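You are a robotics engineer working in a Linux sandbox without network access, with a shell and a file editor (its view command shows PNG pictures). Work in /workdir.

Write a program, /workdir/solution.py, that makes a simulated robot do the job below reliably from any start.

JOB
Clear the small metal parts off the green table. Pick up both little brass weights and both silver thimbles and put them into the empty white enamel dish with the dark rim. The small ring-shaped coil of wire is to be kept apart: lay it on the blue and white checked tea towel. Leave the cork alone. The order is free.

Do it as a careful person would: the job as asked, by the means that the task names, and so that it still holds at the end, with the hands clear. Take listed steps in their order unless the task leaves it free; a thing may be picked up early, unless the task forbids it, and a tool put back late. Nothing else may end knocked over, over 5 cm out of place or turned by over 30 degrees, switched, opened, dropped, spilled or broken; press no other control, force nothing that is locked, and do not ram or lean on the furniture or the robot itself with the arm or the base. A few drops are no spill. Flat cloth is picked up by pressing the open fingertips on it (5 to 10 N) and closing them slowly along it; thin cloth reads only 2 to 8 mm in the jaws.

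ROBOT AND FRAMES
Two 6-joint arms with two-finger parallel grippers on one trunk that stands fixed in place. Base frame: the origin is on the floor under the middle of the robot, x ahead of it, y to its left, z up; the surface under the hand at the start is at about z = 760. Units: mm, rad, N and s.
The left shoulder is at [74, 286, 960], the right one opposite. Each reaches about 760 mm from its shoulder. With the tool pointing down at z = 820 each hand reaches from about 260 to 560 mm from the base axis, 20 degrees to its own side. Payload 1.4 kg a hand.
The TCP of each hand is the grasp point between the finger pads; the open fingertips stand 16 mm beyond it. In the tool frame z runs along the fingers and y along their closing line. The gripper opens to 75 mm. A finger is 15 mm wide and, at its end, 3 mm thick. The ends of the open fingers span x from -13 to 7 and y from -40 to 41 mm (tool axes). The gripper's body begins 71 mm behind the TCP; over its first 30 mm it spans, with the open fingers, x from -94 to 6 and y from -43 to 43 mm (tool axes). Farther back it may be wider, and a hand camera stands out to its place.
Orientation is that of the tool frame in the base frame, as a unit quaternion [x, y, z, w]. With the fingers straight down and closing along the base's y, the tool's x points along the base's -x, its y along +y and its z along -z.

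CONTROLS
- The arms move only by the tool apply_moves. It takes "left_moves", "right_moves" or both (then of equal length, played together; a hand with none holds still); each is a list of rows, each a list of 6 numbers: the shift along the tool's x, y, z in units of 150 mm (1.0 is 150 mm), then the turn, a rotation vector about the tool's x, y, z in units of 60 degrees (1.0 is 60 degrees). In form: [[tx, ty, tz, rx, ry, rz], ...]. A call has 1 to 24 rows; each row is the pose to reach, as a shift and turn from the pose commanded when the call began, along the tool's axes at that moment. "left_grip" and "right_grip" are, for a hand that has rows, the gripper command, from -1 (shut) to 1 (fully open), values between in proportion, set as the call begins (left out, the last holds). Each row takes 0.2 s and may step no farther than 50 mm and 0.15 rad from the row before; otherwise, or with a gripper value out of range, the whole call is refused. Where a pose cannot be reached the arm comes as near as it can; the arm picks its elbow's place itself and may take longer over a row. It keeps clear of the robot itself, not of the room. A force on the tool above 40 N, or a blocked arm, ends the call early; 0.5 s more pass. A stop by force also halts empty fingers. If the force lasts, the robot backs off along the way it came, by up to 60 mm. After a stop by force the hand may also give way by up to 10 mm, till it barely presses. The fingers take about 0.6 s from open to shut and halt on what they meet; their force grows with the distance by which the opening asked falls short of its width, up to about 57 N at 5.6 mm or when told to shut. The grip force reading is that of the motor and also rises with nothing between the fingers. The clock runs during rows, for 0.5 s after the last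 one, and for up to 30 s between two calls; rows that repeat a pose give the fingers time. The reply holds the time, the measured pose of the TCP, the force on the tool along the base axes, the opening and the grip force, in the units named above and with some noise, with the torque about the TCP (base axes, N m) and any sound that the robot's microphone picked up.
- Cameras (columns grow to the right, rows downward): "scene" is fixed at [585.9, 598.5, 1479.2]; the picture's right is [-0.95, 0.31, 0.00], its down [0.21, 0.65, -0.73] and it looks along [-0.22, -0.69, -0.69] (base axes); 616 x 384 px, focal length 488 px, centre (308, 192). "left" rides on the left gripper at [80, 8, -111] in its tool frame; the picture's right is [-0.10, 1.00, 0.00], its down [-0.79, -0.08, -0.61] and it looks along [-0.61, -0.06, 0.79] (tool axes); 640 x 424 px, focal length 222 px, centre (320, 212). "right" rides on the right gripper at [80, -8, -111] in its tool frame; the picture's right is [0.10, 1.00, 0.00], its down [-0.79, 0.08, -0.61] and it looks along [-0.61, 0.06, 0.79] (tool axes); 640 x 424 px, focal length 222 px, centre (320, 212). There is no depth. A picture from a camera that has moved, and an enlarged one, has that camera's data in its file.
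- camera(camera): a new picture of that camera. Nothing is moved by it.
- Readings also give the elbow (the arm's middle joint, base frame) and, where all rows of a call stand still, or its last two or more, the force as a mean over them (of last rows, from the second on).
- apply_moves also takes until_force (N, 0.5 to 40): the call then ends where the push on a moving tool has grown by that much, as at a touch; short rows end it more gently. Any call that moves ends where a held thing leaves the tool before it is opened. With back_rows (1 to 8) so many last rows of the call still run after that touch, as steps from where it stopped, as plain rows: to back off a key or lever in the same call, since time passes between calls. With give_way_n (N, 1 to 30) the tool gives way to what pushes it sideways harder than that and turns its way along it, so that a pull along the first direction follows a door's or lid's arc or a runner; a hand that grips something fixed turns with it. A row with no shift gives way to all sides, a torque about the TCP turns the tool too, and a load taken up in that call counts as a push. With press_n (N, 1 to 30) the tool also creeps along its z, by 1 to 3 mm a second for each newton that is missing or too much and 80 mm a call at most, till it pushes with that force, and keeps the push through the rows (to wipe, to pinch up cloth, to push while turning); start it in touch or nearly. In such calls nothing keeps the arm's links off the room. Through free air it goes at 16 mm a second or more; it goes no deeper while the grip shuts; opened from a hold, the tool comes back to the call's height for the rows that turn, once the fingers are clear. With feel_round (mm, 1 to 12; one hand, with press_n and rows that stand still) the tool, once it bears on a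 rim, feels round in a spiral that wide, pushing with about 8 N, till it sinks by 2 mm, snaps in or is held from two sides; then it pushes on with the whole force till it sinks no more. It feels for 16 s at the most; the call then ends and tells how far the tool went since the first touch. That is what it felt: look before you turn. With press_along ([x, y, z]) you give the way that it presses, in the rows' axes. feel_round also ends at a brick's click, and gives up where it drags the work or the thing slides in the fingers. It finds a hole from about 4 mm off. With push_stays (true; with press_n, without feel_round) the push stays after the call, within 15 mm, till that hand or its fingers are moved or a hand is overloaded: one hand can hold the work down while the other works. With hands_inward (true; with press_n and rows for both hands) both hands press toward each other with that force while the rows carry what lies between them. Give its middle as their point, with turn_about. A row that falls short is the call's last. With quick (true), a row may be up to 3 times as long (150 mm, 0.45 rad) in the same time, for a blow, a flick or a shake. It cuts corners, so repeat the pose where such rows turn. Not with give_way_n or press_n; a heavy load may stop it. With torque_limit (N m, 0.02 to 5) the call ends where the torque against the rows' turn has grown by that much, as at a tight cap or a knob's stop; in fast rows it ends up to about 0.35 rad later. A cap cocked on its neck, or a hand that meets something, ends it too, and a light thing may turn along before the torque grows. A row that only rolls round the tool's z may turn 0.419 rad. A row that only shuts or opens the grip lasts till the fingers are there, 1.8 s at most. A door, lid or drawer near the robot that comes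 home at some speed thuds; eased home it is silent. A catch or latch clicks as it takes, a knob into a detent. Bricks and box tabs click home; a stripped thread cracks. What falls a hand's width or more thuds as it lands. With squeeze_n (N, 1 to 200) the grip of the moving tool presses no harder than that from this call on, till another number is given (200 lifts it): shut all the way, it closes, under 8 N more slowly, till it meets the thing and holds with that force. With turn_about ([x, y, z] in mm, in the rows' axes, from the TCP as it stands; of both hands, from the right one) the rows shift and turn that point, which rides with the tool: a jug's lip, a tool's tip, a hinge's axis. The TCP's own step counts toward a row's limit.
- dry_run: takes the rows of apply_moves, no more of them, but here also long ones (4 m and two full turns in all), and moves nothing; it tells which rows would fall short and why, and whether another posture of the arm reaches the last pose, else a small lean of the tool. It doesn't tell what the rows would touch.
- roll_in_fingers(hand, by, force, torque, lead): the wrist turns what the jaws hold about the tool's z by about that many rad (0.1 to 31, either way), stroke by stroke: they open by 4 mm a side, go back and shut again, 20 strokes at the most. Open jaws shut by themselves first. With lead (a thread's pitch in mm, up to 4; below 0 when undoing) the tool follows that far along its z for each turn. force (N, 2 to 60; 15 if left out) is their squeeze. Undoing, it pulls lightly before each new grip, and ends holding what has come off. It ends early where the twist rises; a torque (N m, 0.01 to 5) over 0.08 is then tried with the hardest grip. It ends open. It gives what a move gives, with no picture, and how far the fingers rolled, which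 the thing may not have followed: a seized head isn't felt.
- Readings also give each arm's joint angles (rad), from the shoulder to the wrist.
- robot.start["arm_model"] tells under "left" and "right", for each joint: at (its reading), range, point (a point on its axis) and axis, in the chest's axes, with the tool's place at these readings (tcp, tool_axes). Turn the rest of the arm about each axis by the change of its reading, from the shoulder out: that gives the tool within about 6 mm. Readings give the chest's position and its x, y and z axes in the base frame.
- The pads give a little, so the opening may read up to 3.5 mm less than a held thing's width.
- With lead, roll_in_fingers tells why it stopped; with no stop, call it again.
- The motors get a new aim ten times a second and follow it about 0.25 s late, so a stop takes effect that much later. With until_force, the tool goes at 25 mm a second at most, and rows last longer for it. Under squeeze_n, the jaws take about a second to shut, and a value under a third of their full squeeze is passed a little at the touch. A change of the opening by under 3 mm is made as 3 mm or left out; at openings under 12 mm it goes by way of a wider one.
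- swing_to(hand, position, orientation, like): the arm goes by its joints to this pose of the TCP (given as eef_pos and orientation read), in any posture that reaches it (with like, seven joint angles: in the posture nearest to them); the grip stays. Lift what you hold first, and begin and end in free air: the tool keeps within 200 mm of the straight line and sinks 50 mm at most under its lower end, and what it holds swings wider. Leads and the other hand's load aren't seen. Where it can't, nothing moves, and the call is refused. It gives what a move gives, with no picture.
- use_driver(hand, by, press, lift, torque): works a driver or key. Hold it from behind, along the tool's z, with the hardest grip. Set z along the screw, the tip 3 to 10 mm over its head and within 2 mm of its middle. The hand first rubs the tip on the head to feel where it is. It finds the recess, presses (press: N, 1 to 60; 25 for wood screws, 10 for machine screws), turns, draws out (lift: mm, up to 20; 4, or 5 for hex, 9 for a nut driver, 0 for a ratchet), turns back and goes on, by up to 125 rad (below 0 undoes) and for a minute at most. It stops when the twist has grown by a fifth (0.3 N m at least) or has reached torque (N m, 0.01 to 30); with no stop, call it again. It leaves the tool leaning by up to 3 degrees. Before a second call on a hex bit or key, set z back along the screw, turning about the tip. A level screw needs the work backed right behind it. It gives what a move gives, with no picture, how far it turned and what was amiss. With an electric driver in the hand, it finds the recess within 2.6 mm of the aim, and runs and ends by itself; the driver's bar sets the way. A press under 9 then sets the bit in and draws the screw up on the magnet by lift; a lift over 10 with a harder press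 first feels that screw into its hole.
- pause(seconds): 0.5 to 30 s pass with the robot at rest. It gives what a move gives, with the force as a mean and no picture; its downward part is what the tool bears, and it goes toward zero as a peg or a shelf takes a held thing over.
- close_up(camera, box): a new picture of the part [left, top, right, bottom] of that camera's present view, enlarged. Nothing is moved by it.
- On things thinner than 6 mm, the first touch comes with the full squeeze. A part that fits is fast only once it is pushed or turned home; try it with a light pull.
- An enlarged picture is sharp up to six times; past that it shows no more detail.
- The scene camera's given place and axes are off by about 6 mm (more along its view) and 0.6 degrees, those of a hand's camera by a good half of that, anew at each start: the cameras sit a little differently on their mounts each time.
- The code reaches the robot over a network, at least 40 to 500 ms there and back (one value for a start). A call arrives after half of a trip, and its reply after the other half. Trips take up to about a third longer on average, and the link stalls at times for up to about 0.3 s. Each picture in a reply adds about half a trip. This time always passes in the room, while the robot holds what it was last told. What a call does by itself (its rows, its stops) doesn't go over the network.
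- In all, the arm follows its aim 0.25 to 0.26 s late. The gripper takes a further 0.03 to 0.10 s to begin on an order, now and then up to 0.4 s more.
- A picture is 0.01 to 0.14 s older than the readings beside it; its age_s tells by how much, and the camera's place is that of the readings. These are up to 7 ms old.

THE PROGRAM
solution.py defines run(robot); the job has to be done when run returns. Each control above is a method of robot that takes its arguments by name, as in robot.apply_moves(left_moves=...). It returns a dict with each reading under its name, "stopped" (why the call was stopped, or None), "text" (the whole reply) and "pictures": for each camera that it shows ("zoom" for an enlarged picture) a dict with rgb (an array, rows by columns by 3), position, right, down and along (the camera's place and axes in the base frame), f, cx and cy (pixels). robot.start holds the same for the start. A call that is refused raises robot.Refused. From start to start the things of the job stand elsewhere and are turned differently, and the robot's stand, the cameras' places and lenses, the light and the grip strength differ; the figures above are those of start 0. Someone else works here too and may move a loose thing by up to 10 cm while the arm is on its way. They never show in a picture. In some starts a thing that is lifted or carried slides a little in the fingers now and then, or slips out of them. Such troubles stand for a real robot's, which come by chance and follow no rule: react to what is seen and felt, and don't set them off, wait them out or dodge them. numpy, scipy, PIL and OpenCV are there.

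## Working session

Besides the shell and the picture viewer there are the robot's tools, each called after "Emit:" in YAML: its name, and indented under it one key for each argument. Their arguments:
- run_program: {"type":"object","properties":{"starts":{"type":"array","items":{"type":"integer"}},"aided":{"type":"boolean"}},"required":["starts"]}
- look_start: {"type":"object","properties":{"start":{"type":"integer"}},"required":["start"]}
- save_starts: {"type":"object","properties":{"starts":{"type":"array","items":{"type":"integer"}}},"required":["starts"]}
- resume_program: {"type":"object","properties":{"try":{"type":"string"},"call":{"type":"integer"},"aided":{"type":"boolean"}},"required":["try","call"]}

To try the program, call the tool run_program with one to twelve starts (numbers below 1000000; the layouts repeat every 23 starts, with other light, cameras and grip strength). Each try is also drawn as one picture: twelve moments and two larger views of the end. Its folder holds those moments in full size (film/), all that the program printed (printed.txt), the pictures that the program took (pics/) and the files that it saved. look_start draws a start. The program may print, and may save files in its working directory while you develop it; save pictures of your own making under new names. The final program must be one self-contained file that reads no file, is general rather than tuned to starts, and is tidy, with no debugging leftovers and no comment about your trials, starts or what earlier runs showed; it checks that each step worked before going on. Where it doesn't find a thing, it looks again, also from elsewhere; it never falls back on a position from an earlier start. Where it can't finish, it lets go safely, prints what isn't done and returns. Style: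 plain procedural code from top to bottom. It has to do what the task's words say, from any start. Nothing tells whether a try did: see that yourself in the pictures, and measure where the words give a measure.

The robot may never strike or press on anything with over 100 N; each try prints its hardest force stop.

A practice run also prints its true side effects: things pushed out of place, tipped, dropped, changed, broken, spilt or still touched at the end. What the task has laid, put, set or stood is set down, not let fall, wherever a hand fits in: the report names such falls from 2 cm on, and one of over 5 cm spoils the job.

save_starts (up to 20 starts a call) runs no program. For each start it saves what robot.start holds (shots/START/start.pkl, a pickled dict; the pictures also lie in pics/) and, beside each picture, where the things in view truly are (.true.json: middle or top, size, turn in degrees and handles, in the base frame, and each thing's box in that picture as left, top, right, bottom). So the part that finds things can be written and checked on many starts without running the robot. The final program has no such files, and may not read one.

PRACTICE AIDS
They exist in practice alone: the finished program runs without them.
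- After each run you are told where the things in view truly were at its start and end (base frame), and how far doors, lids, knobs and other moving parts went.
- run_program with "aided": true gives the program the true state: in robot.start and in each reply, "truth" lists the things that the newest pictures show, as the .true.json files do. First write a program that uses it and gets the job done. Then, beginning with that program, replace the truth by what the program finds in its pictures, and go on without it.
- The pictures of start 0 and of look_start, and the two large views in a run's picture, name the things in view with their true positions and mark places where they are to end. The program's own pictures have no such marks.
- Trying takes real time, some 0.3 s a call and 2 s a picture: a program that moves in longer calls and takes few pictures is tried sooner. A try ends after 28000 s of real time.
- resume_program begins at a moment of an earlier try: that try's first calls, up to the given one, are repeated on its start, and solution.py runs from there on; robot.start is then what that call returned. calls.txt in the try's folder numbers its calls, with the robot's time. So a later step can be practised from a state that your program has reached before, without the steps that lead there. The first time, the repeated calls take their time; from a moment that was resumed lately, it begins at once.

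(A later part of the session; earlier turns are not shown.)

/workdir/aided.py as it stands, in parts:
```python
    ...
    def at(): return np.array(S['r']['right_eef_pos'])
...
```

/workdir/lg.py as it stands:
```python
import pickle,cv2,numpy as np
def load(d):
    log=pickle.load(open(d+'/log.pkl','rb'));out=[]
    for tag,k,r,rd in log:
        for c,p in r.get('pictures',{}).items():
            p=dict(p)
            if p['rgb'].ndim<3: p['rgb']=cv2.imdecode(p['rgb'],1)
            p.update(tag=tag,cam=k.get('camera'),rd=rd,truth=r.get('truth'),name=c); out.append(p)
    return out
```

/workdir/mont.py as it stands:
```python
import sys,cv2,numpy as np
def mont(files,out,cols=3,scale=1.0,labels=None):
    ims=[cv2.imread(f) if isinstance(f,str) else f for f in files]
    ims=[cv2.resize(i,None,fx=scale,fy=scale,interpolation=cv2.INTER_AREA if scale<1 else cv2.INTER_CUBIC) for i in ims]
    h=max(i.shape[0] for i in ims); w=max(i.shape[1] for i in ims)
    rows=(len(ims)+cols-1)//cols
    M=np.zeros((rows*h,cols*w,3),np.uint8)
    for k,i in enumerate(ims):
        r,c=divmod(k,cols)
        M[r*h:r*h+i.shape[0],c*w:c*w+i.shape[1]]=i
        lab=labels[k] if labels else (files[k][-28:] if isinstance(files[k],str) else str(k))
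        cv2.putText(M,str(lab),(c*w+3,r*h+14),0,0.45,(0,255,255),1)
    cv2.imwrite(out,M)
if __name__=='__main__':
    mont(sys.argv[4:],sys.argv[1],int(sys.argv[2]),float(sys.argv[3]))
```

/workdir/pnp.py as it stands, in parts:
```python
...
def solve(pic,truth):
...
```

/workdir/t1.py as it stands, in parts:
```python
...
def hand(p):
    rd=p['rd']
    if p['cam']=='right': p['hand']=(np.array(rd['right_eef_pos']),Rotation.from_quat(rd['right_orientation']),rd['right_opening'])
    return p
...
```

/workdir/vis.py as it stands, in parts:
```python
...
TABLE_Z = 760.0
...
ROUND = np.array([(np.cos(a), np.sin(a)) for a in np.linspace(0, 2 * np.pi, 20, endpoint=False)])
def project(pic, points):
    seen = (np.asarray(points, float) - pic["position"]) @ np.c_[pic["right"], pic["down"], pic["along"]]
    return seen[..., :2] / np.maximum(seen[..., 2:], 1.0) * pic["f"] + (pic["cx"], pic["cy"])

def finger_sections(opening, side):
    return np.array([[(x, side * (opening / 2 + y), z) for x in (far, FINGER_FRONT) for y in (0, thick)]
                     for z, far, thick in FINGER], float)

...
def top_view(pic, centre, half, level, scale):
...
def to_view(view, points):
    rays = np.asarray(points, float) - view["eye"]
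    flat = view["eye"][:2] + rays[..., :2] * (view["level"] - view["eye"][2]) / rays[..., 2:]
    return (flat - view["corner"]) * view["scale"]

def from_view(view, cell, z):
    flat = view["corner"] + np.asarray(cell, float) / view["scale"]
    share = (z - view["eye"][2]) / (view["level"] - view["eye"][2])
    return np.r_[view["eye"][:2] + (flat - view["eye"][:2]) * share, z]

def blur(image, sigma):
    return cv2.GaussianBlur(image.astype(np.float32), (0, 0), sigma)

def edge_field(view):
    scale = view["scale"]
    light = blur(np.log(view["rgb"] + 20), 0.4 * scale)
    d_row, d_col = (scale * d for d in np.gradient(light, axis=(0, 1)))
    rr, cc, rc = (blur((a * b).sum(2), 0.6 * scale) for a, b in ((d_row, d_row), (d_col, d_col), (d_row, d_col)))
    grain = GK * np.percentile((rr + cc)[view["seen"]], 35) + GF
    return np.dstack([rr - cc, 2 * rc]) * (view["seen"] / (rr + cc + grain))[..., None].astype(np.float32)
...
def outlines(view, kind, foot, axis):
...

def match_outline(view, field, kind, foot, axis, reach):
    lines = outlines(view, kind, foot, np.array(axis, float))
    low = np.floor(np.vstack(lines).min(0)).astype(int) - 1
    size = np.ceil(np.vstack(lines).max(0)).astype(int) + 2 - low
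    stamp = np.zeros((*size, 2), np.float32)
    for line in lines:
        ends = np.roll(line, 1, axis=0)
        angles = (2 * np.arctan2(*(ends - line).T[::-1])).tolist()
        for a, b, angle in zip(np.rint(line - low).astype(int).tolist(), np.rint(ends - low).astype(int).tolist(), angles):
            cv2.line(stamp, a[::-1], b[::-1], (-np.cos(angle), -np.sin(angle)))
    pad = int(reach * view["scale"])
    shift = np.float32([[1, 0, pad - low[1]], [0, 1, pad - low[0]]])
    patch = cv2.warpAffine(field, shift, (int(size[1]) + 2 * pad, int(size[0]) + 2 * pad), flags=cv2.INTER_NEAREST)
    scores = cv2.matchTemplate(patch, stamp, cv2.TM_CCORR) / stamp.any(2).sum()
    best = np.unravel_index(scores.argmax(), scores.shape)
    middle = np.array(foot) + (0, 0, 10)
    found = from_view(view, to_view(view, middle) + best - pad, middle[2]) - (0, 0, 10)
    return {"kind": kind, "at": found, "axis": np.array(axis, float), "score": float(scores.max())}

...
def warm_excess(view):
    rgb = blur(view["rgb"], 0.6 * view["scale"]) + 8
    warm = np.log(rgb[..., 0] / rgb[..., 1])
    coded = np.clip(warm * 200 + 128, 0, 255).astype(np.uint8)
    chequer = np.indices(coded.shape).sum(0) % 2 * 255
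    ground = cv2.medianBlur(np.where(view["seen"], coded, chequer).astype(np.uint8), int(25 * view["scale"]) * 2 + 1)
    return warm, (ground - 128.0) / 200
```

View /workdir/my/s1.png

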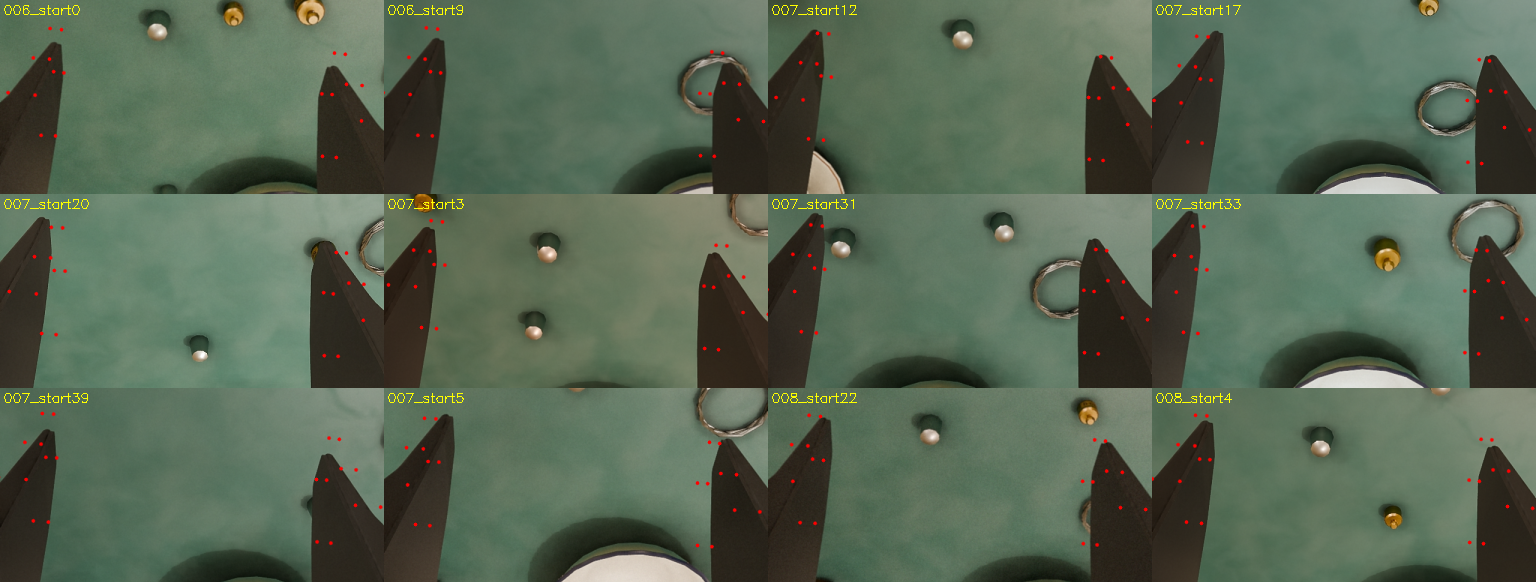

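```bash
cd /workdir && cat >> vis.py <<'E'

def camera_shift(pic):
    """How far the hand camera sits from its given place (tool axes), judged by the open fingertips; None if they don't show well."""
    position, turn, opening = pic["hand"]
    light = np.log(pic["rgb"][..., 1].astype(np.float32) + 10)
    light = np.minimum(light, np.median(light))
    normal, moment = np.zeros((3, 3)), np.zeros(3)
    q=[]
    for side in (-1, 1):
        corners = position + turn.apply(finger_sections(opening, side)[:3].reshape(-1, 3))
        tip = corners[2:4].mean(0)
        stamp = np.ones((120, 120), np.float32)
        outline = project(pic, corners) - project(pic, tip) + (60, 25)
        cv2.fillConvexPoly(stamp, cv2.convexHull(np.rint(outline - 0.5).astype(np.int32)), 0)
        left, top = np.maximum(project(pic, tip) - (120, 85), 0).astype(int)
        scores = cv2.matchTemplate(light[top:top + 240, left:left + 240], stamp, cv2.TM_CCOEFF_NORMED)
        _, score, _, (column, row) = cv2.minMaxLoc(scores)
        q.append(score)
        ray = np.c_[pic["right"], pic["down"], pic["along"]] @ (left + column + 60 - pic["cx"], top + row + 25 - pic["cy"], pic["f"])
        across = np.eye(3) - np.outer(ray, ray) / (ray @ ray)
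        normal += across
        moment += across @ tip
    return turn.inv().apply(np.linalg.solve(normal, moment) - pic["position"]),q
E
cat > t2.py <<'E'
from t1 import *
ims=[];lab=[]
for d in sorted(glob.glob('runs/00[678]*')):
    for p in load(d):
        if p['tag']=='tips':
            hand(p); im=p['rgb'][...,::-1].copy()
            pos,R,o=p['hand']
            sh,q=camera_shift(p); print(d,sh.round(1),np.round(q,2),p['f'],p['cx'],p['cy'],R.inv().apply(p['position']-pos).round(1),o)
            p['position']=p['position']+R.apply(sh)
            for s in(-1,1):
                cv2.polylines(im,[cv2.convexHull(np.rint(project(p,pos+R.apply(finger_sections(o,s)[:3].reshape(-1,3)))-.5).astype(np.int32))],True,(0,0,255))
            ims.append(np.hstack([im[110:330,:150],im[110:330,-150:]])); lab.append(d[5:])
mont(ims,'my/s1.png',6,.9,lab)
E
python t2.py
```

```text
runs/006_start0 [ 4.3  0.5 -0. ] [0.96 0.95] 887.1 320.0 288.0 [  80.3   -9.  -110.9] 75.0
runs/006_start9 [-0.2 -2.4  4.7] [0.96 0.92] 887.1 320.0 288.0 [  79.8   -7.3 -110.7] 74.9
runs/007_start12 [-1.6  1.7  1.1] [0.94 0.95] 887.1 320.0 288.0 [  81.1   -9.1 -110.8] 75.0
runs/007_start17 [ 0.2 -3.  -3.6] [0.95 0.93] 887.1 320.0 288.0 [  81.9   -7.3 -111.1] 74.9
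runs/007_start20 [-1.5  4.  -3. ] [0.94 0.86] 887.1 320.0 288.0 [  80.2   -9.6 -110.3] 75.2
runs/007_start3 [1.1 1.9 2.1] [0.94 0.95] 887.1 320.0 288.0 [  79.5   -8.5 -110.9] 74.9
runs/007_start31 [-1.1  1.2 -4.1] [0.86 0.93] 887.1 320.0 288.0 [  80.4   -7.5 -110.3] 75.0
runs/007_start33 [-6.2  0.6  2.6] [0.93 0.85] 887.1 320.0 288.0 [  80.9   -6.8 -110.8] 75.1
runs/007_start39 [ 5.2  0.4 -0.3] [0.96 0.95] 887.1 320.0 288.0 [  78.9   -7.5 -110.7] 75.0
runs/007_start5 [-0.8 -4.  -1.5] [0.94 0.9 ] 887.1 320.0 288.0 [  80.5   -6.8 -110.6] 74.9
runs/008_start22 [ 0.6 -2.4 -0.2] [0.96 0.95] 887.1 320.0 288.0 [  79.5   -7.  -110.8] 75.0
runs/008_start4 [ 0.3 -1.8  2.3] [0.95 0.94] 887.1 320.0 288.0 [  79.4   -7.7 -110.9] 75.0
```

View /workdir/my/s1.png

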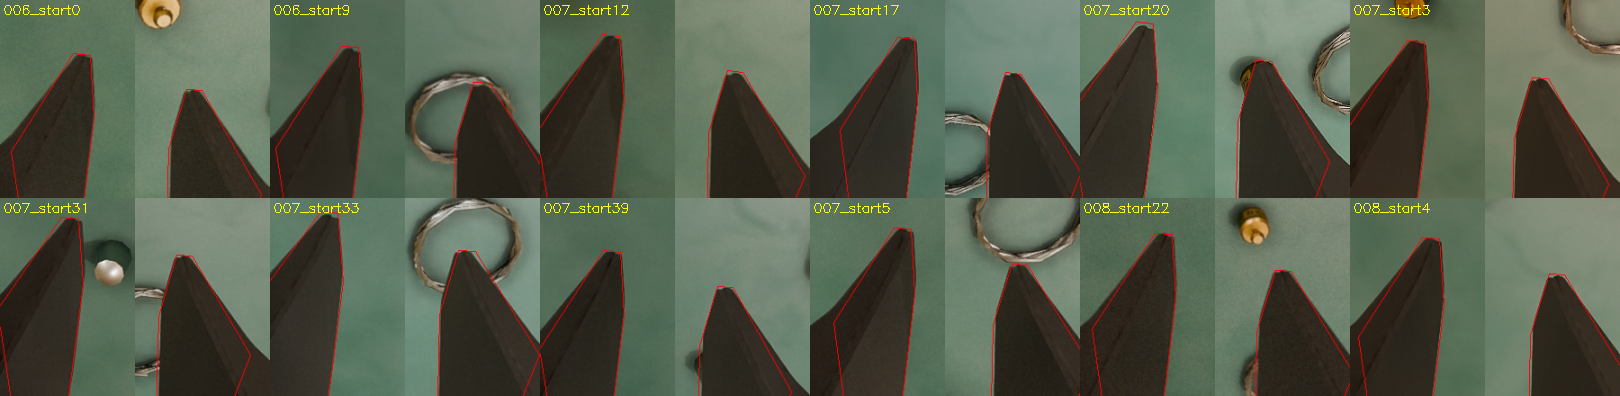

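```bash
cd /workdir && cat > ds.py <<'E'
from lg import *; from mont import mont; from vis import *
import vis,glob,time
NM={'thimble':'thimble','fifty gram weight':'large weight','twenty gram weight':'small weight','coil of wire':'coil','cork':'cork'}
DIRS=sorted(glob.glob('runs/00[678]*'))
def pics(d,tags=None):
    P=load(d); sh=np.zeros(3); tr=None
    for p in P:
        rd=p['rd']
        for k in('position','right','down','along'): p[k]=np.array(p[k],float)
        if p['cam']=='right':
            p['hand']=(np.array(rd['right_eef_pos']),Rotation.from_quat(rd['right_orientation']),rd['right_opening'])
            if p['tag']=='tips': sh=camera_shift(p)[0]
            p['position']=p['position']+p['hand'][1].apply(sh)
        if p['name']!='zoom': tr=p['truth']
        p['tr']=tr or []
        if tags is None or p['tag'] in tags: yield p
def draw(view,fit,col=(0,0,255),im=None):
    if im is None: im=(view['rgb'][...,::-1]*np.where(view['seen'],1,.5)[...,None]).astype(np.uint8).copy()
    for l in outlines(view,fit['kind'],fit['at'],fit['axis']): cv2.polylines(im,[np.rint(l[:,::-1]).astype(np.int32)],True,col,1)
    return im
E
cat > t2.py <<'E'
from ds import *
ims=[]
for d in [DIRS[0],DIRS[5],DIRS[6],DIRS[8]]:
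    P=list(pics(d,('survey_z',)))
    for p in (P[1],P[7]):
        c=p['position'][:2]+[170,0]
        v=top_view(p,c,220,775,1); w,g=warm_excess(v)
        rgb=blur(v['rgb'],.6)+8; y=np.log(rgb[...,1]/rgb[...,2])
        ims.append(np.hstack([v['rgb'][...,::-1]*v['seen'][...,None],np.dstack([(g+.5)*300,np.clip((y-.0)*200,0,255),(w-g)*800]).clip(0,255)*v['seen'][...,None]]).astype(np.uint8))
mont(ims,'my/s1.png',2,1)
E
python t2.py
```

```text
(no output)
```

View /workdir/my/s1.png

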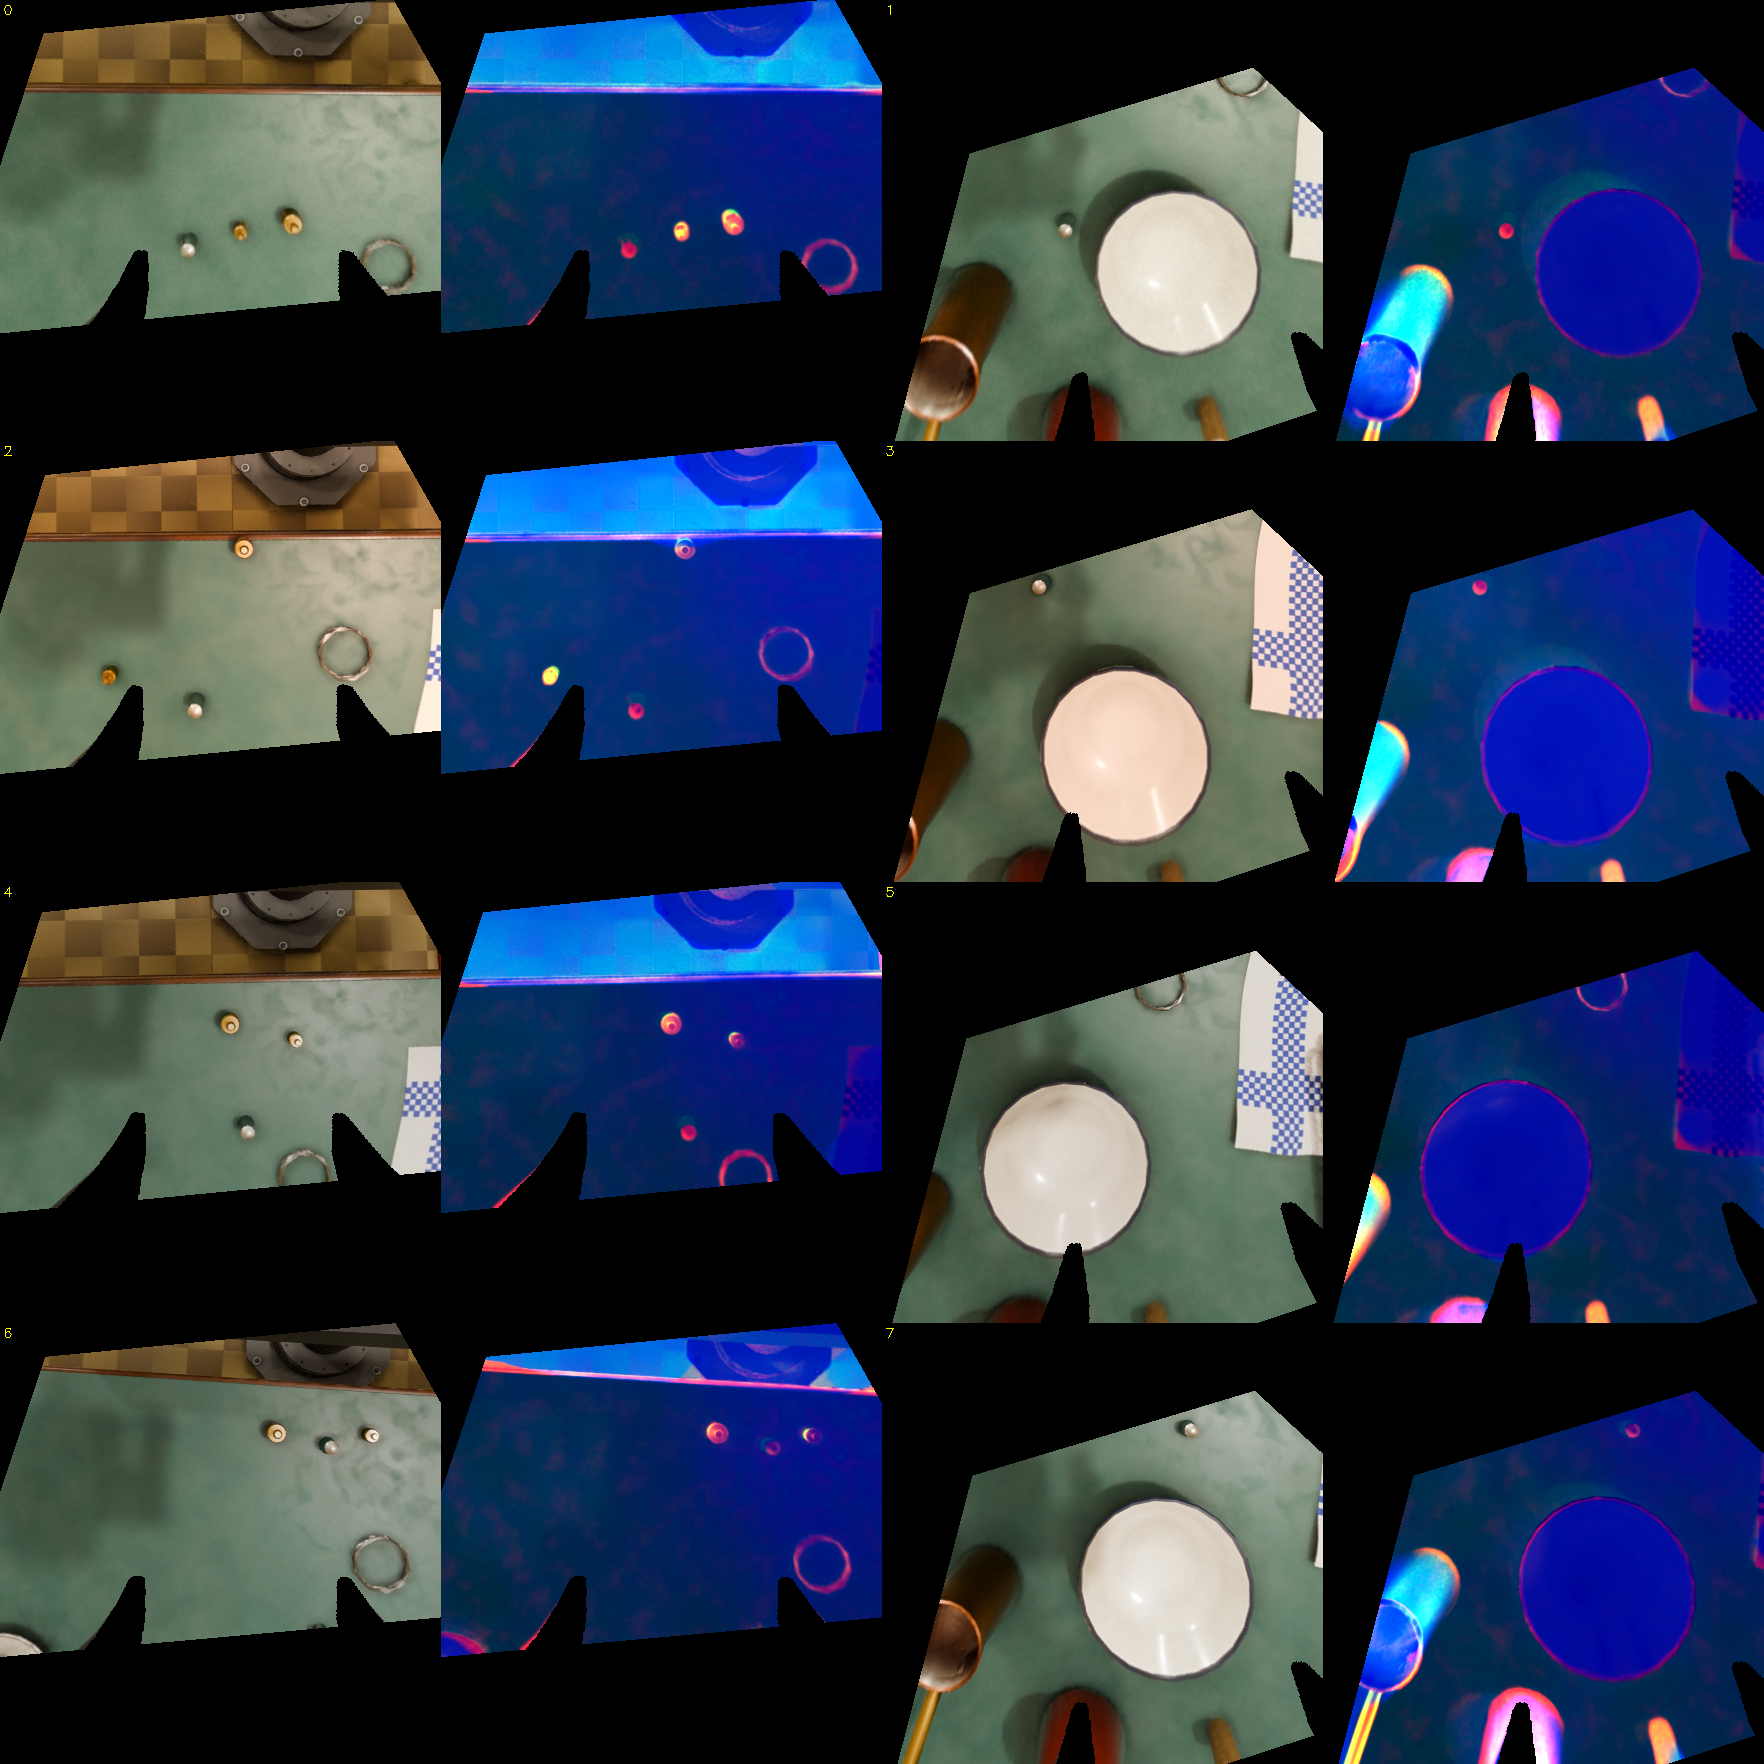

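```bash
cd /workdir && python - <<'E'
s=open('vis.py').read()
a=s.index('def match_outline'); b=s.index('def camera_shift')
s=s[:a]+'''def local_excess(view, values):
    """How far the values stand out from their median over the surrounding 50 mm."""
    coded = np.clip(values * 150 + 100, 0, 255).astype(np.uint8)
    neutral = np.indices(coded.shape).sum(0) % 2 * 255
    ground = cv2.medianBlur(np.where(view["seen"], coded, neutral).astype(np.uint8), int(25 * view["scale"]) * 2 + 1)
    return np.where(view["seen"], (coded - ground.astype(np.float32)) / 150, 0).astype(np.float32)

def part_view(pic, centre, half, scale):
    view = top_view(pic, centre, half, TABLE_Z + 10, scale)
    red, green, blue = np.log(blur(view["rgb"], 0.5 * scale) + 8).transpose(2, 0, 1)
    view["warm"] = local_excess(view, red - green)
    view["yellow"] = local_excess(view, red - blue)
    view["brass"] = np.clip((view["yellow"] - 0.2) / 0.25, 0, 1)
    view["edges"] = edge_field(view)
    return view

def match_outline(view, kind, foot, axis, reach):
    lines = outlines(view, kind, foot, np.array(axis, float))
    low = np.floor(np.vstack(lines).min(0)).astype(int) - 1
    size = np.ceil(np.vstack(lines).max(0)).astype(int) + 2 - low
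    stamp, body = np.zeros((*size, 2), np.float32), np.zeros(size, np.float32)
    for line in lines:
        corners = np.rint(line - low).astype(np.int32)[:, ::-1]
        cv2.fillConvexPoly(body, corners, 1)
        angles = 2 * np.arctan2(*(np.roll(line, 1, axis=0) - line).T[::-1])
        for a, b, angle in zip(corners.tolist(), np.roll(corners, 1, axis=0).tolist(), angles.tolist()):
            cv2.line(stamp, a, b, (-np.cos(angle), -np.sin(angle)))
    pad = int(reach * view["scale"])
    shift = np.float32([[1, 0, pad - low[1]], [0, 1, pad - low[0]]])

    def share(image, template):
        patch = cv2.warpAffine(image, shift, (int(size[1]) + 2 * pad, int(size[0]) + 2 * pad), flags=cv2.INTER_NEAREST)
        return cv2.matchTemplate(patch, template, cv2.TM_CCORR) / np.atleast_3d(template).any(2).sum()

    edge = share(view["edges"], stamp)
    brass = share(view["brass"], body)
    scores = edge + (0.3 * (brass - 0.3) if "weight" in kind else -0.3*brass if kind=="thimble" else 0)
    best = np.unravel_index(scores.argmax(), scores.shape)
    middle = np.array(foot) + (0, 0, 10)
    found = from_view(view, to_view(view, middle) + best - pad, middle[2]) - (0, 0, 10)
    return {"kind": kind, "at": found, "axis": np.array(axis, float), "score": float(scores.max()),"edge":float(edge[best]),"brass":float(brass[best])}

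UP = (0, 0, 1)
def identify(view, foot, reach, kinds=("thimble", "small weight", "large weight", "cork")):
    fits = []
    for kind in kinds:
        axes = [UP, (0, 0, -1)] if kind == "thimble" else [UP]
        axes += [(c, s, 0) for c, s in ROUND]
        fits += [match_outline(view, kind, foot, axis, reach) for axis in axes]
    return max(fits, key=lambda fit: fit["score"] + 0.06 * fit["axis"][2].clip(0)),fits

def peaks(view, strength, least, apart):
    size = 2 * int(apart * view["scale"]) + 1
    cells = np.argwhere((strength > least) & (strength >= cv2.dilate(strength, np.ones((size, size), np.uint8))) & view["seen"])
    return sorted(cells, key=lambda cell: -strength[tuple(cell)])

def around(view, image, radius, count=12):
    """The image's values at evenly spread points on a circle round each cell."""
    shifts = [radius * view["scale"] * np.array([np.cos(a), np.sin(a)]) for a in np.arange(count) * 2 * np.pi / count]
    return np.array([cv2.warpAffine(image, np.float32([[1, 0, x], [0, 1, y]]), image.shape[::-1]) for x, y in shifts])

def spots(view):
    warm = blur(view["warm"].clip(-0.05, 0.3), 2.5 * view["scale"])
    return warm - np.sort(around(view, warm, 17), axis=0)[8].clip(0)

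def rings(view):
    warm = blur(view["warm"].clip(-0.05, 0.2), 1.5 * view["scale"])
    band = np.maximum(around(view, warm, 22.5, 16), around(view, warm, 25.5, 16))
    return np.sort(band, axis=0)[2:8].mean(0) - blur(warm.clip(0), 7 * view["scale"])

'''+s[b:]
open('vis.py','w').write(s)
E
cat > t3.py <<'E'
from ds import *
import pickle,sys
from multiprocessing import Pool
cv2.setNumThreads(1)
def work(d):
    out=[]
    for p in pics(d,('survey_z','hover1_z','hover2_z')):
        sv=p['tag']=='survey_z'
        ray=np.c_[p['right'],p['down'],p['along']]@[320-p['cx'],212-p['cy'],p['f']]; c=p['position']+ray*(770-p['position'][2])/ray[2]
        v=part_view(p,c,240 if sv else 110 if p['tag']=='hover1_z' else 50,1.2 if sv else 1.5 if p['tag']=='hover1_z' else 2)
        S=spots(v); G=rings(v); tr=p['tr']
        def lab(at):
            t=[(np.linalg.norm(np.array(t['centre'][:2])-at[:2]),t['name'],t.get('tilt')) for t in tr if t['name'] in NM]
            return min(t,default=(999,'',0))
        def crop(f):
            im=draw(v,f); u=np.rint(to_view(v,f['at']+[0,0,10])).astype(int); n=int(32*v['scale'])
            im=cv2.copyMakeBorder(im,200,200,200,200,0)[u[0]+200-n:u[0]+200+n,u[1]+200-n:u[1]+200+n]
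            return cv2.resize(im,(80,80))
        for cell in peaks(v,G,0.015,20)[:2]:
            f=match_outline(v,'coil',from_view(v,cell,765)-[0,0,5],UP,5); f.update(s=G[tuple(cell)],lab=lab(f['at']),tag=p['tag'],d=d,im=crop(f)); out.append(f)
        for cell in peaks(v,S,0.035,10)[:10]:
            f,fs=identify(v,from_view(v,cell,775)-[0,0,15],10); f.update(s=S[tuple(cell)],lab=lab(f['at']),tag=p['tag'],d=d,im=crop(f),y=blur(v['yellow'],3*v['scale'])[tuple(cell)],w=blur(v['warm'],3*v['scale'])[tuple(cell)]); out.append(f)
    return out
if __name__=='__main__':
    t=time.time(); o=sum(Pool(2).map(work,DIRS),[]); pickle.dump(o,open('my/c.pkl','wb')); print(len(o),time.time()-t)
E
python t3.py && python - <<'E'
import pickle,numpy as np
from mont import mont
o=pickle.load(open('my/c.pkl','rb'))
s=sorted([f for f in o if f['tag']=='survey_z' and f['kind']!='coil'],key=lambda f:-f['score'])
print(len(s),np.round([f['score'] for f in s[::30]],2))
s=[f for f in s if .3<f['score']<.62]; s=s[::max(1,len(s)//200)]
mont([f['im'] for f in s],'my/s1.png',22,1,[f"{f['kind'][0]}{f['score']*100:.0f} {f['s']*100:.0f}" for f in s])
E
```

```text
2520 283.53929805755615
1260 [1.08 0.9  0.81 0.79 0.76 0.73 0.7  0.64 0.57 0.54 0.52 0.5  0.49 0.48
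 0.46 0.45 0.44 0.43 0.41 0.41 0.4  0.39 0.38 0.37 0.36 0.35 0.34 0.33
 0.32 0.32 0.31 0.3  0.29 0.28 0.27 0.27 0.26 0.24 0.23 0.21 0.19 0.16]
```

View /workdir/my/s1.png

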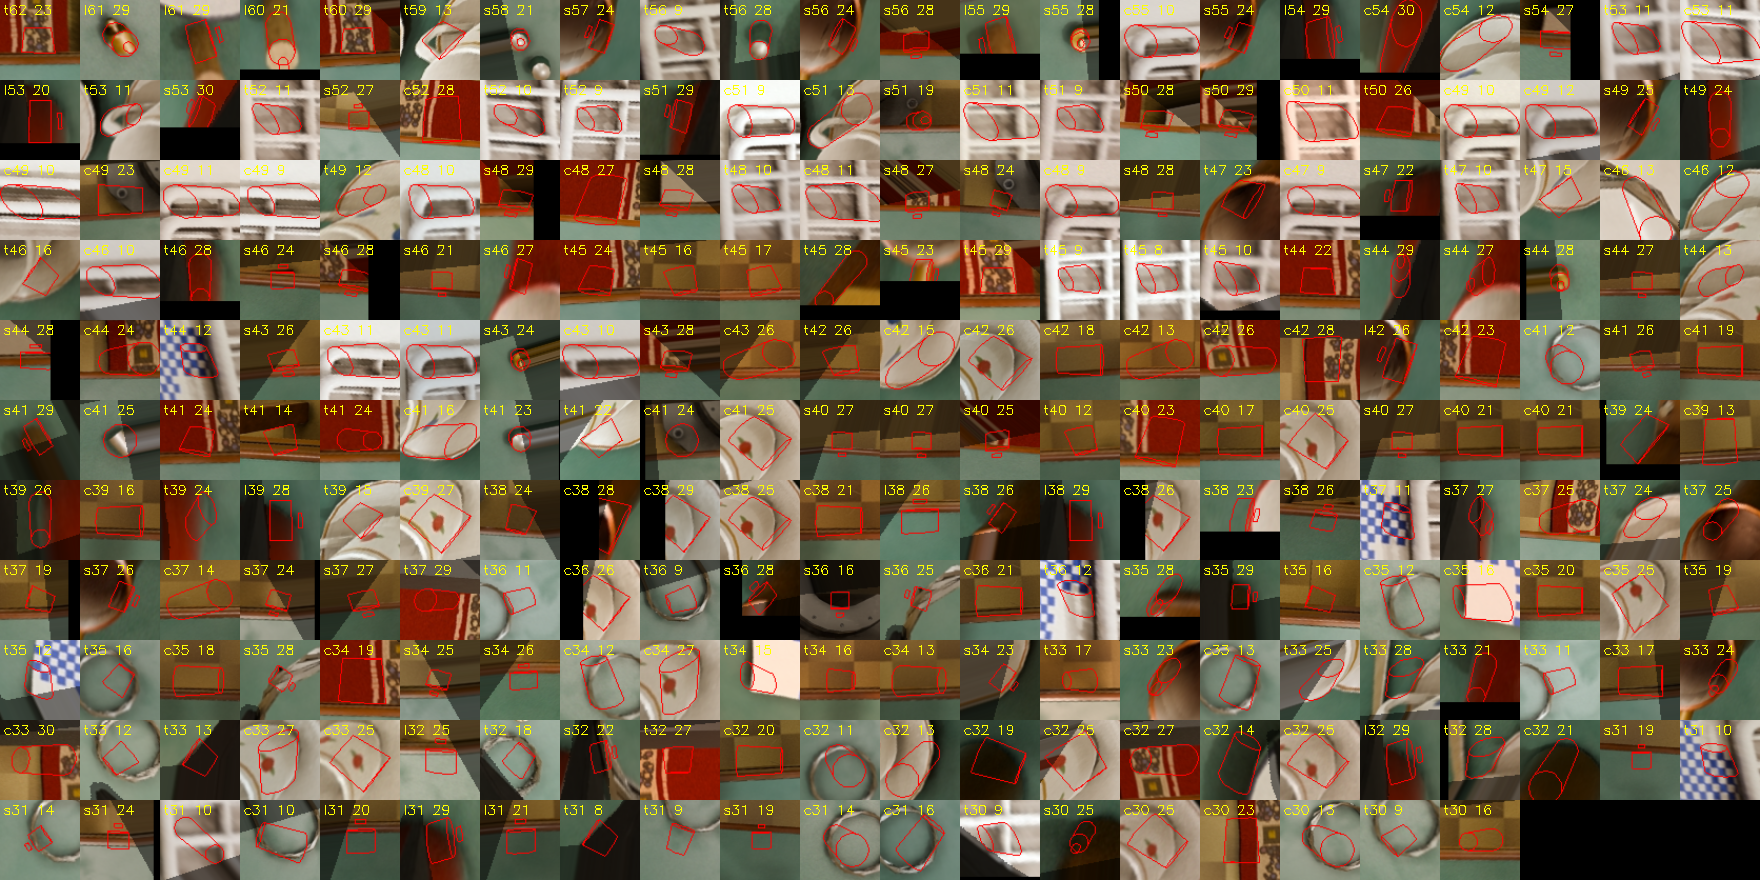

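```bash
cd /workdir && python - <<'E'
s=open('vis.py').read()
s=s.replace('''    view["edges"] = edge_field(view)
''','''    view["edges"] = edge_field(view)
    slope = blur(np.linalg.norm(np.gradient(blur(green, 0.8 * scale)), axis=0), scale) * scale
    view["plain"] = ((red - green < 0.15) & (slope < 0.04) & (green - blue > -0.1)).astype(np.float32)
    view["plain"][~view["seen"]] = 0.5
''')
s=s.replace('''    return warm - np.sort(around(view, warm, 17), axis=0)[8].clip(0)''','''    return (warm - np.sort(around(view, warm, 17), axis=0)[8].clip(0))''')
open('vis.py','w').write(s)
s=open('t3.py').read()
s=s.replace("for cell in peaks(v,S,0.035,10)[:10]:","PL=around(v,v['plain'],24,24).mean(0)\n        for cell in [c for c in peaks(v,S,0.035,10) if PL[tuple(c)]>.35]:").replace("f.update(s=S[tuple(cell)],","f.update(pl=PL[tuple(cell)],s=S[tuple(cell)],")
open('t3.py','w').write(s)
E
python t3.py && python - <<'E'
import pickle,numpy as np
from mont import mont
o=pickle.load(open('my/c.pkl','rb'))
s=sorted([f for f in o if f['tag']=='survey_z' and f['kind']!='coil'],key=lambda f:-f['score'])
print(len(s),np.round([f['score'] for f in s[::30]],2))
s=[f for f in s if .42<f['score']<.8]; print(len(s)); s=s[:260]
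mont([f['im'] for f in s],'my/s1.png',22,1,[f"{f['kind'][0]}{f['score']*100:.0f} {f['pl']*100:.0f}" for f in s])
E
```

```text
4911 543.9260079860687
3719 [1.08 0.9  0.82 0.79 0.76 0.74 0.71 0.67 0.6  0.55 0.54 0.52 0.51 0.49
 0.49 0.48 0.47 0.46 0.46 0.45 0.44 0.44 0.43 0.42 0.42 0.41 0.41 0.41
 0.4  0.4  0.39 0.39 0.38 0.38 0.38 0.37 0.37 0.37 0.36 0.36 0.36 0.35
 0.35 0.35 0.35 0.34 0.34 0.34 0.33 0.33 0.33 0.33 0.32 0.32 0.32 0.32
 0.31 0.31 0.31 0.31 0.3  0.3  0.3  0.3  0.29 0.29 0.29 0.29 0.28 0.28
 0.28 0.28 0.27 0.27 0.27 0.27 0.26 0.26 0.25 0.25 0.25 0.24 0.24 0.24
 0.23 0.23 0.23 0.22 0.22 0.22 0.21 0.21 0.21 0.2  0.2  0.19 0.19 0.19
 0.18 0.18 0.17 0.17 0.16 0.15 0.14 0.14 0.13 0.11 0.1  0.09 0.08 0.08
 0.07 0.07 0.06 0.06 0.06 0.06 0.05 0.05 0.05 0.04 0.04 0.03]
634
```

View /workdir/my/s1.png

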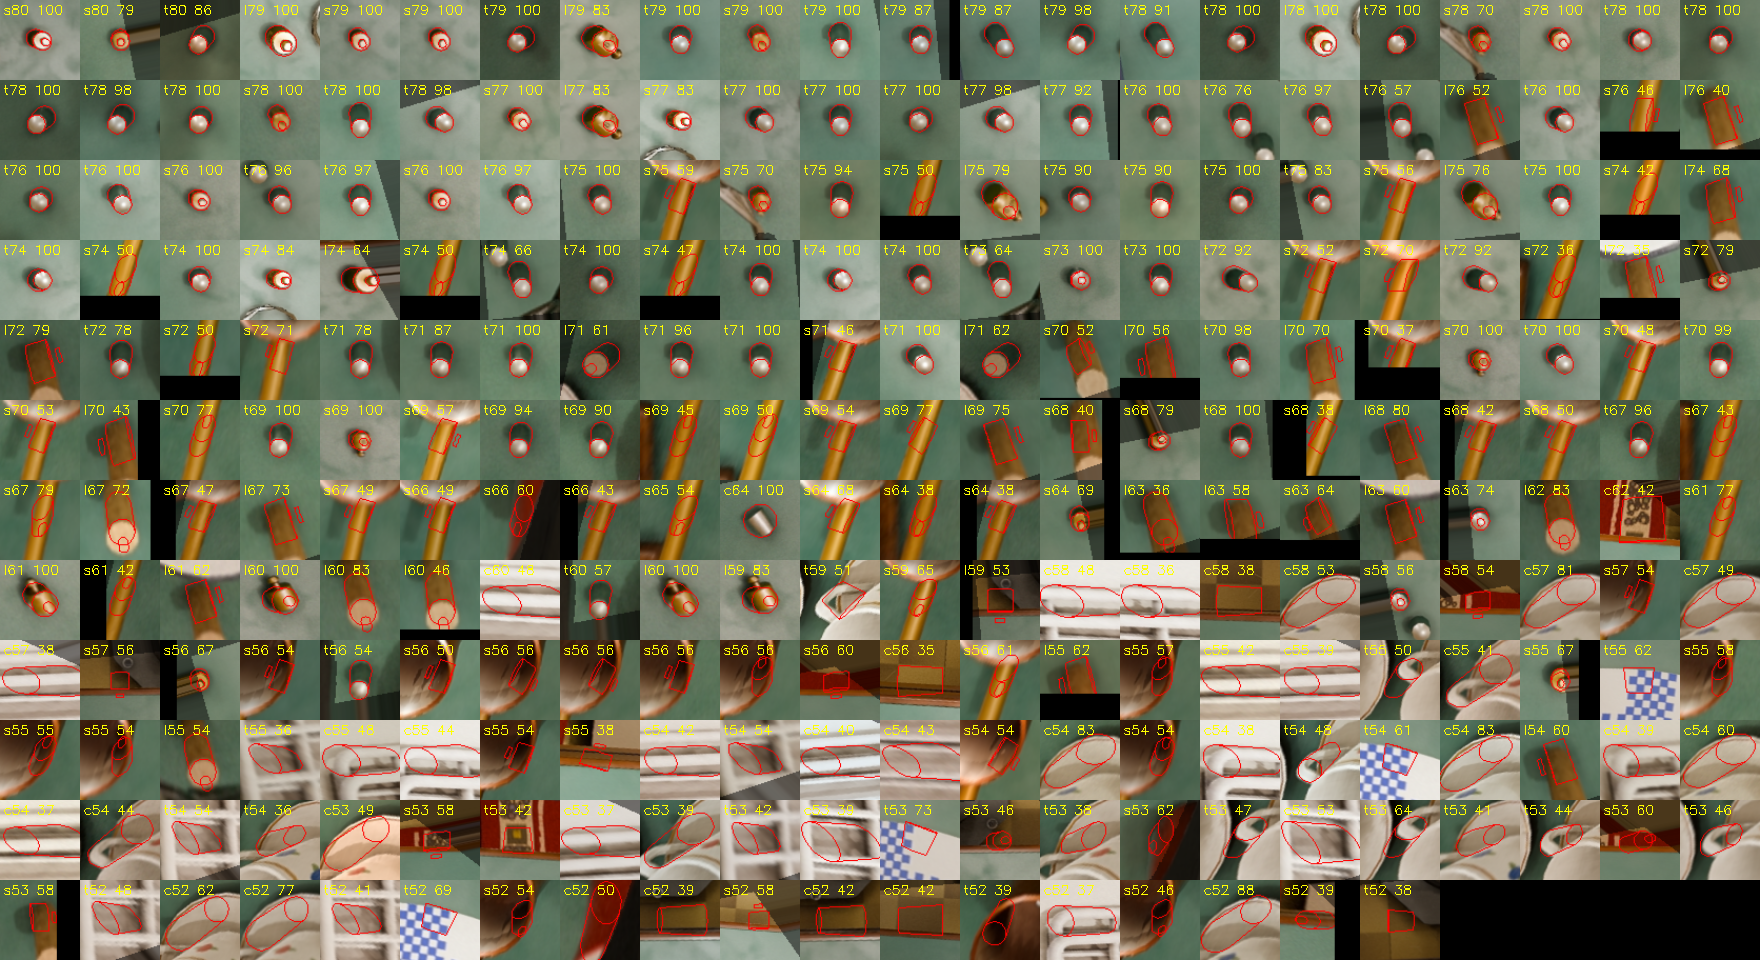

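```bash
cd /workdir && python - <<'E'
import pickle,numpy as np
from mont import mont
o=pickle.load(open('my/c.pkl','rb'))
ims=[];lab=[]
for tag in('hover1_z','hover2_z'):
    s=sorted([f for f in o if f['tag']==tag and f['kind']!='coil' and f['pl']>.5 and f['s']>.05],key=lambda f:-f['score'])
    print(tag,len(s),np.round([f['score'] for f in s[::8]],2))
    s=[f for f in s if .4<f['score']<.7 or (f['lab'][0]<25 and f['lab'][2]>45 and f['score']>.4)][:66]
    ims+=[f['im'] for f in s]; lab+=[f"{f['kind'][0]}{f['score']*100:.0f} {f['pl']*100:.0f}" for f in s]
    while len(ims)%18: ims.append(ims[0]*0); lab.append('')
s=sorted([f for f in o if f['kind']=='coil' and f['s']>.02],key=lambda f:-f['score']); print(len(s),np.round([f['score'] for f in s[::6]],2))
s=[f for f in s if .25<f['score']<.62][:54]
ims+=[f['im'] for f in s]; lab+=[f"{f['score']*100:.0f} {f['s']*100:.0f}" for f in s]
mont(ims,'my/s1.png',18,1.25,lab)
E
```

```text
hover1_z 415 [1.01 0.97 0.95 0.91 0.89 0.83 0.8  0.79 0.78 0.77 0.75 0.73 0.71 0.67
 0.6  0.51 0.49 0.46 0.45 0.44 0.42 0.41 0.39 0.39 0.38 0.36 0.36 0.35
 0.34 0.33 0.33 0.32 0.31 0.3  0.3  0.29 0.28 0.27 0.26 0.25 0.25 0.24
 0.23 0.22 0.21 0.2  0.19 0.18 0.17 0.15 0.12 0.07]
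hover2_z 152 [1.02 0.99 0.96 0.93 0.8  0.74 0.7  0.69 0.65 0.58 0.43 0.4  0.36 0.35
 0.33 0.31 0.3  0.28 0.23]
215 [0.86 0.84 0.83 0.82 0.82 0.81 0.8  0.79 0.79 0.78 0.76 0.75 0.74 0.7
 0.56 0.53 0.48 0.45 0.43 0.42 0.41 0.38 0.35 0.34 0.31 0.3  0.29 0.26
 0.24 0.22 0.19 0.18 0.14 0.12 0.11 0.07]
```

View /workdir/my/s1.png

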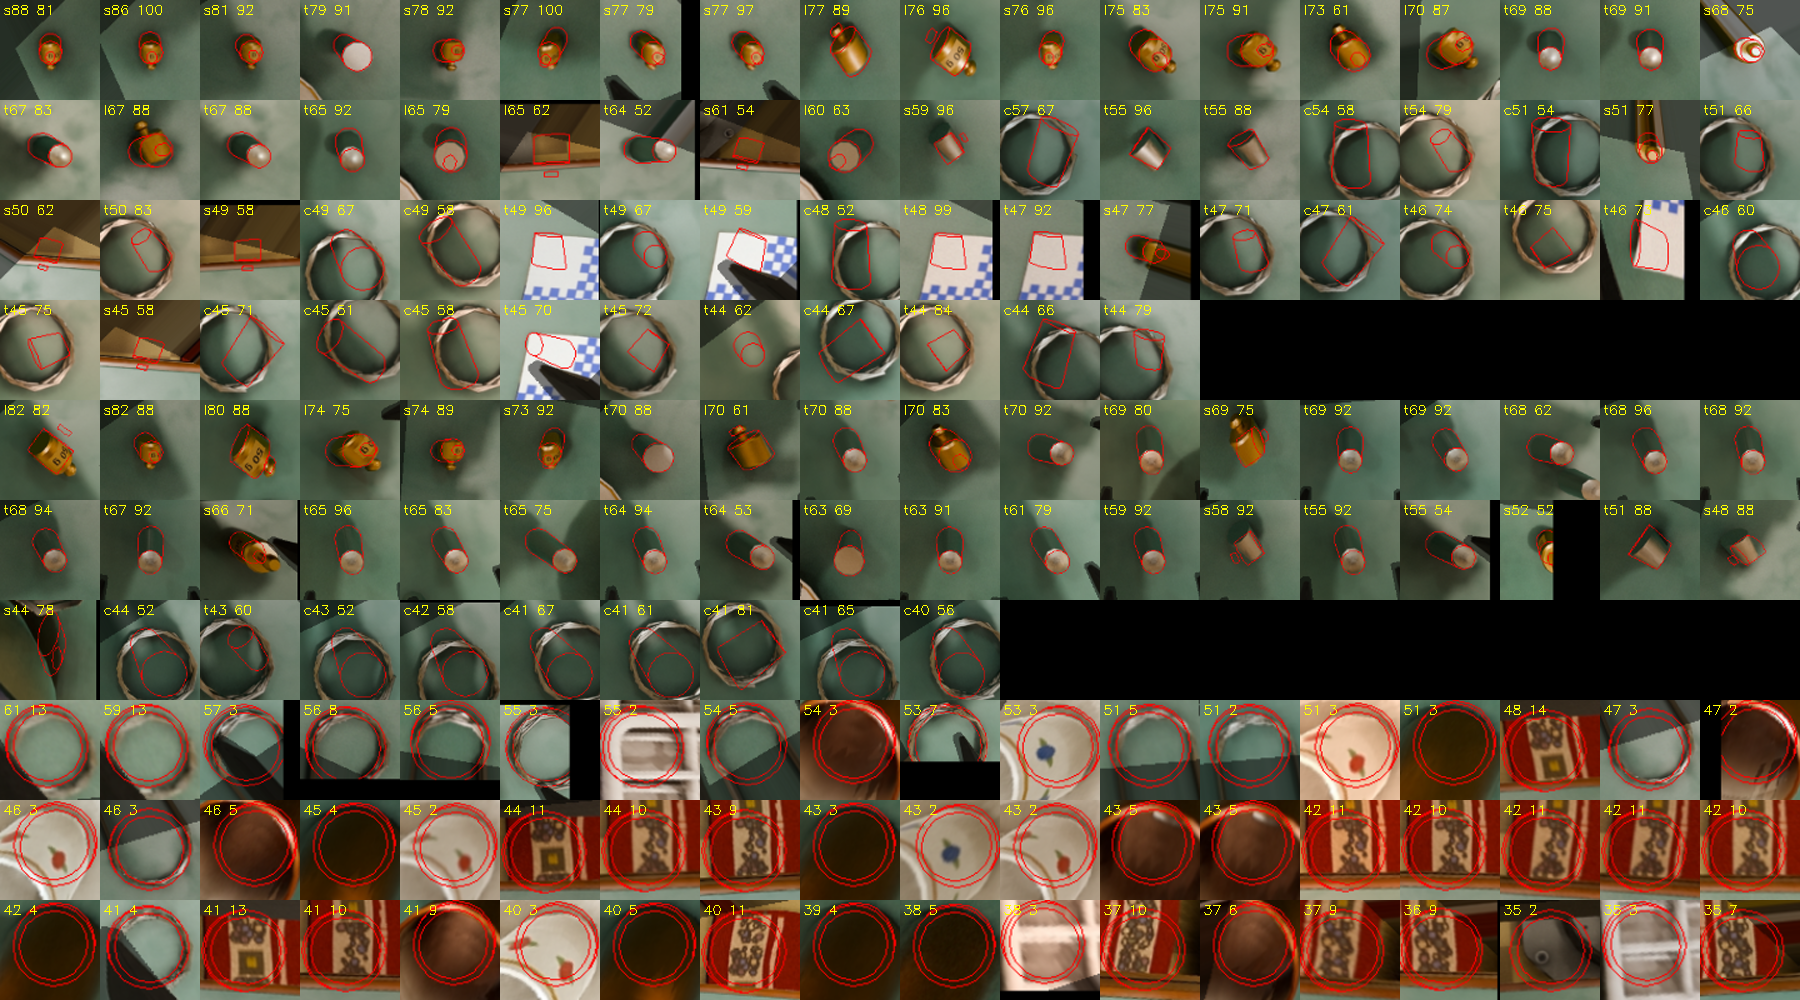

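```bash
cd /workdir && cat > t2.py <<'E'
from ds import *
ims=[];lab=[]
for d in [DIRS[0],DIRS[5],DIRS[4],DIRS[9]]:
    P=list(pics(d,('before','after')))
    print(d,[(p['tag'][0],[t['centre'][:2] for t in p['tr'] if t['name']=='nut dish']) for p in pics(d,('hover1','hover2','touch','held','before','after'))][:7])
    for p in (P[0],P[6],P[7]):
        ims.append(p['rgb'][:330,110:530,::-1].copy()); lab.append(d[5:]+p['tag'])
mont(ims,'my/s1.png',4,1,lab)
E
python t2.py
```

```text
runs/006_start0 [('h', [[610.0, -140.0]]), ('h', [[610.0, -140.0]]), ('t', [[610.0, -140.0]]), ('h', [[610.0, -140.0]]), ('b', [[610.0, -140.0]]), ('a', [[610.0, -140.0]]), ('h', [[610.0, -140.0]])]
runs/007_start3 [('h', [[634.0, -194.0]]), ('h', [[567.0, -189.0]]), ('t', [[567.0, -189.0]]), ('h', [[567.0, -189.0]]), ('b', [[567.0, -189.0]]), ('a', [[560.0, -193.0]]), ('h', [[560.0, -193.0]])]
runs/007_start20 [('h', [[690.0, -127.0]]), ('h', [[690.0, -127.0]]), ('t', [[690.0, -127.0]]), ('h', [[690.0, -127.0]]), ('b', [[690.0, -127.0]]), ('a', [[690.0, -127.0]]), ('h', [[690.0, -127.0]])]
runs/007_start5 [('h', [[581.0, -184.0]]), ('h', [[581.0, -184.0]]), ('t', [[581.0, -184.0]]), ('h', [[581.0, -184.0]]), ('b', [[581.0, -184.0]]), ('a', [[581.0, -184.0]]), ('h', [[581.0, -184.0]])]
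```

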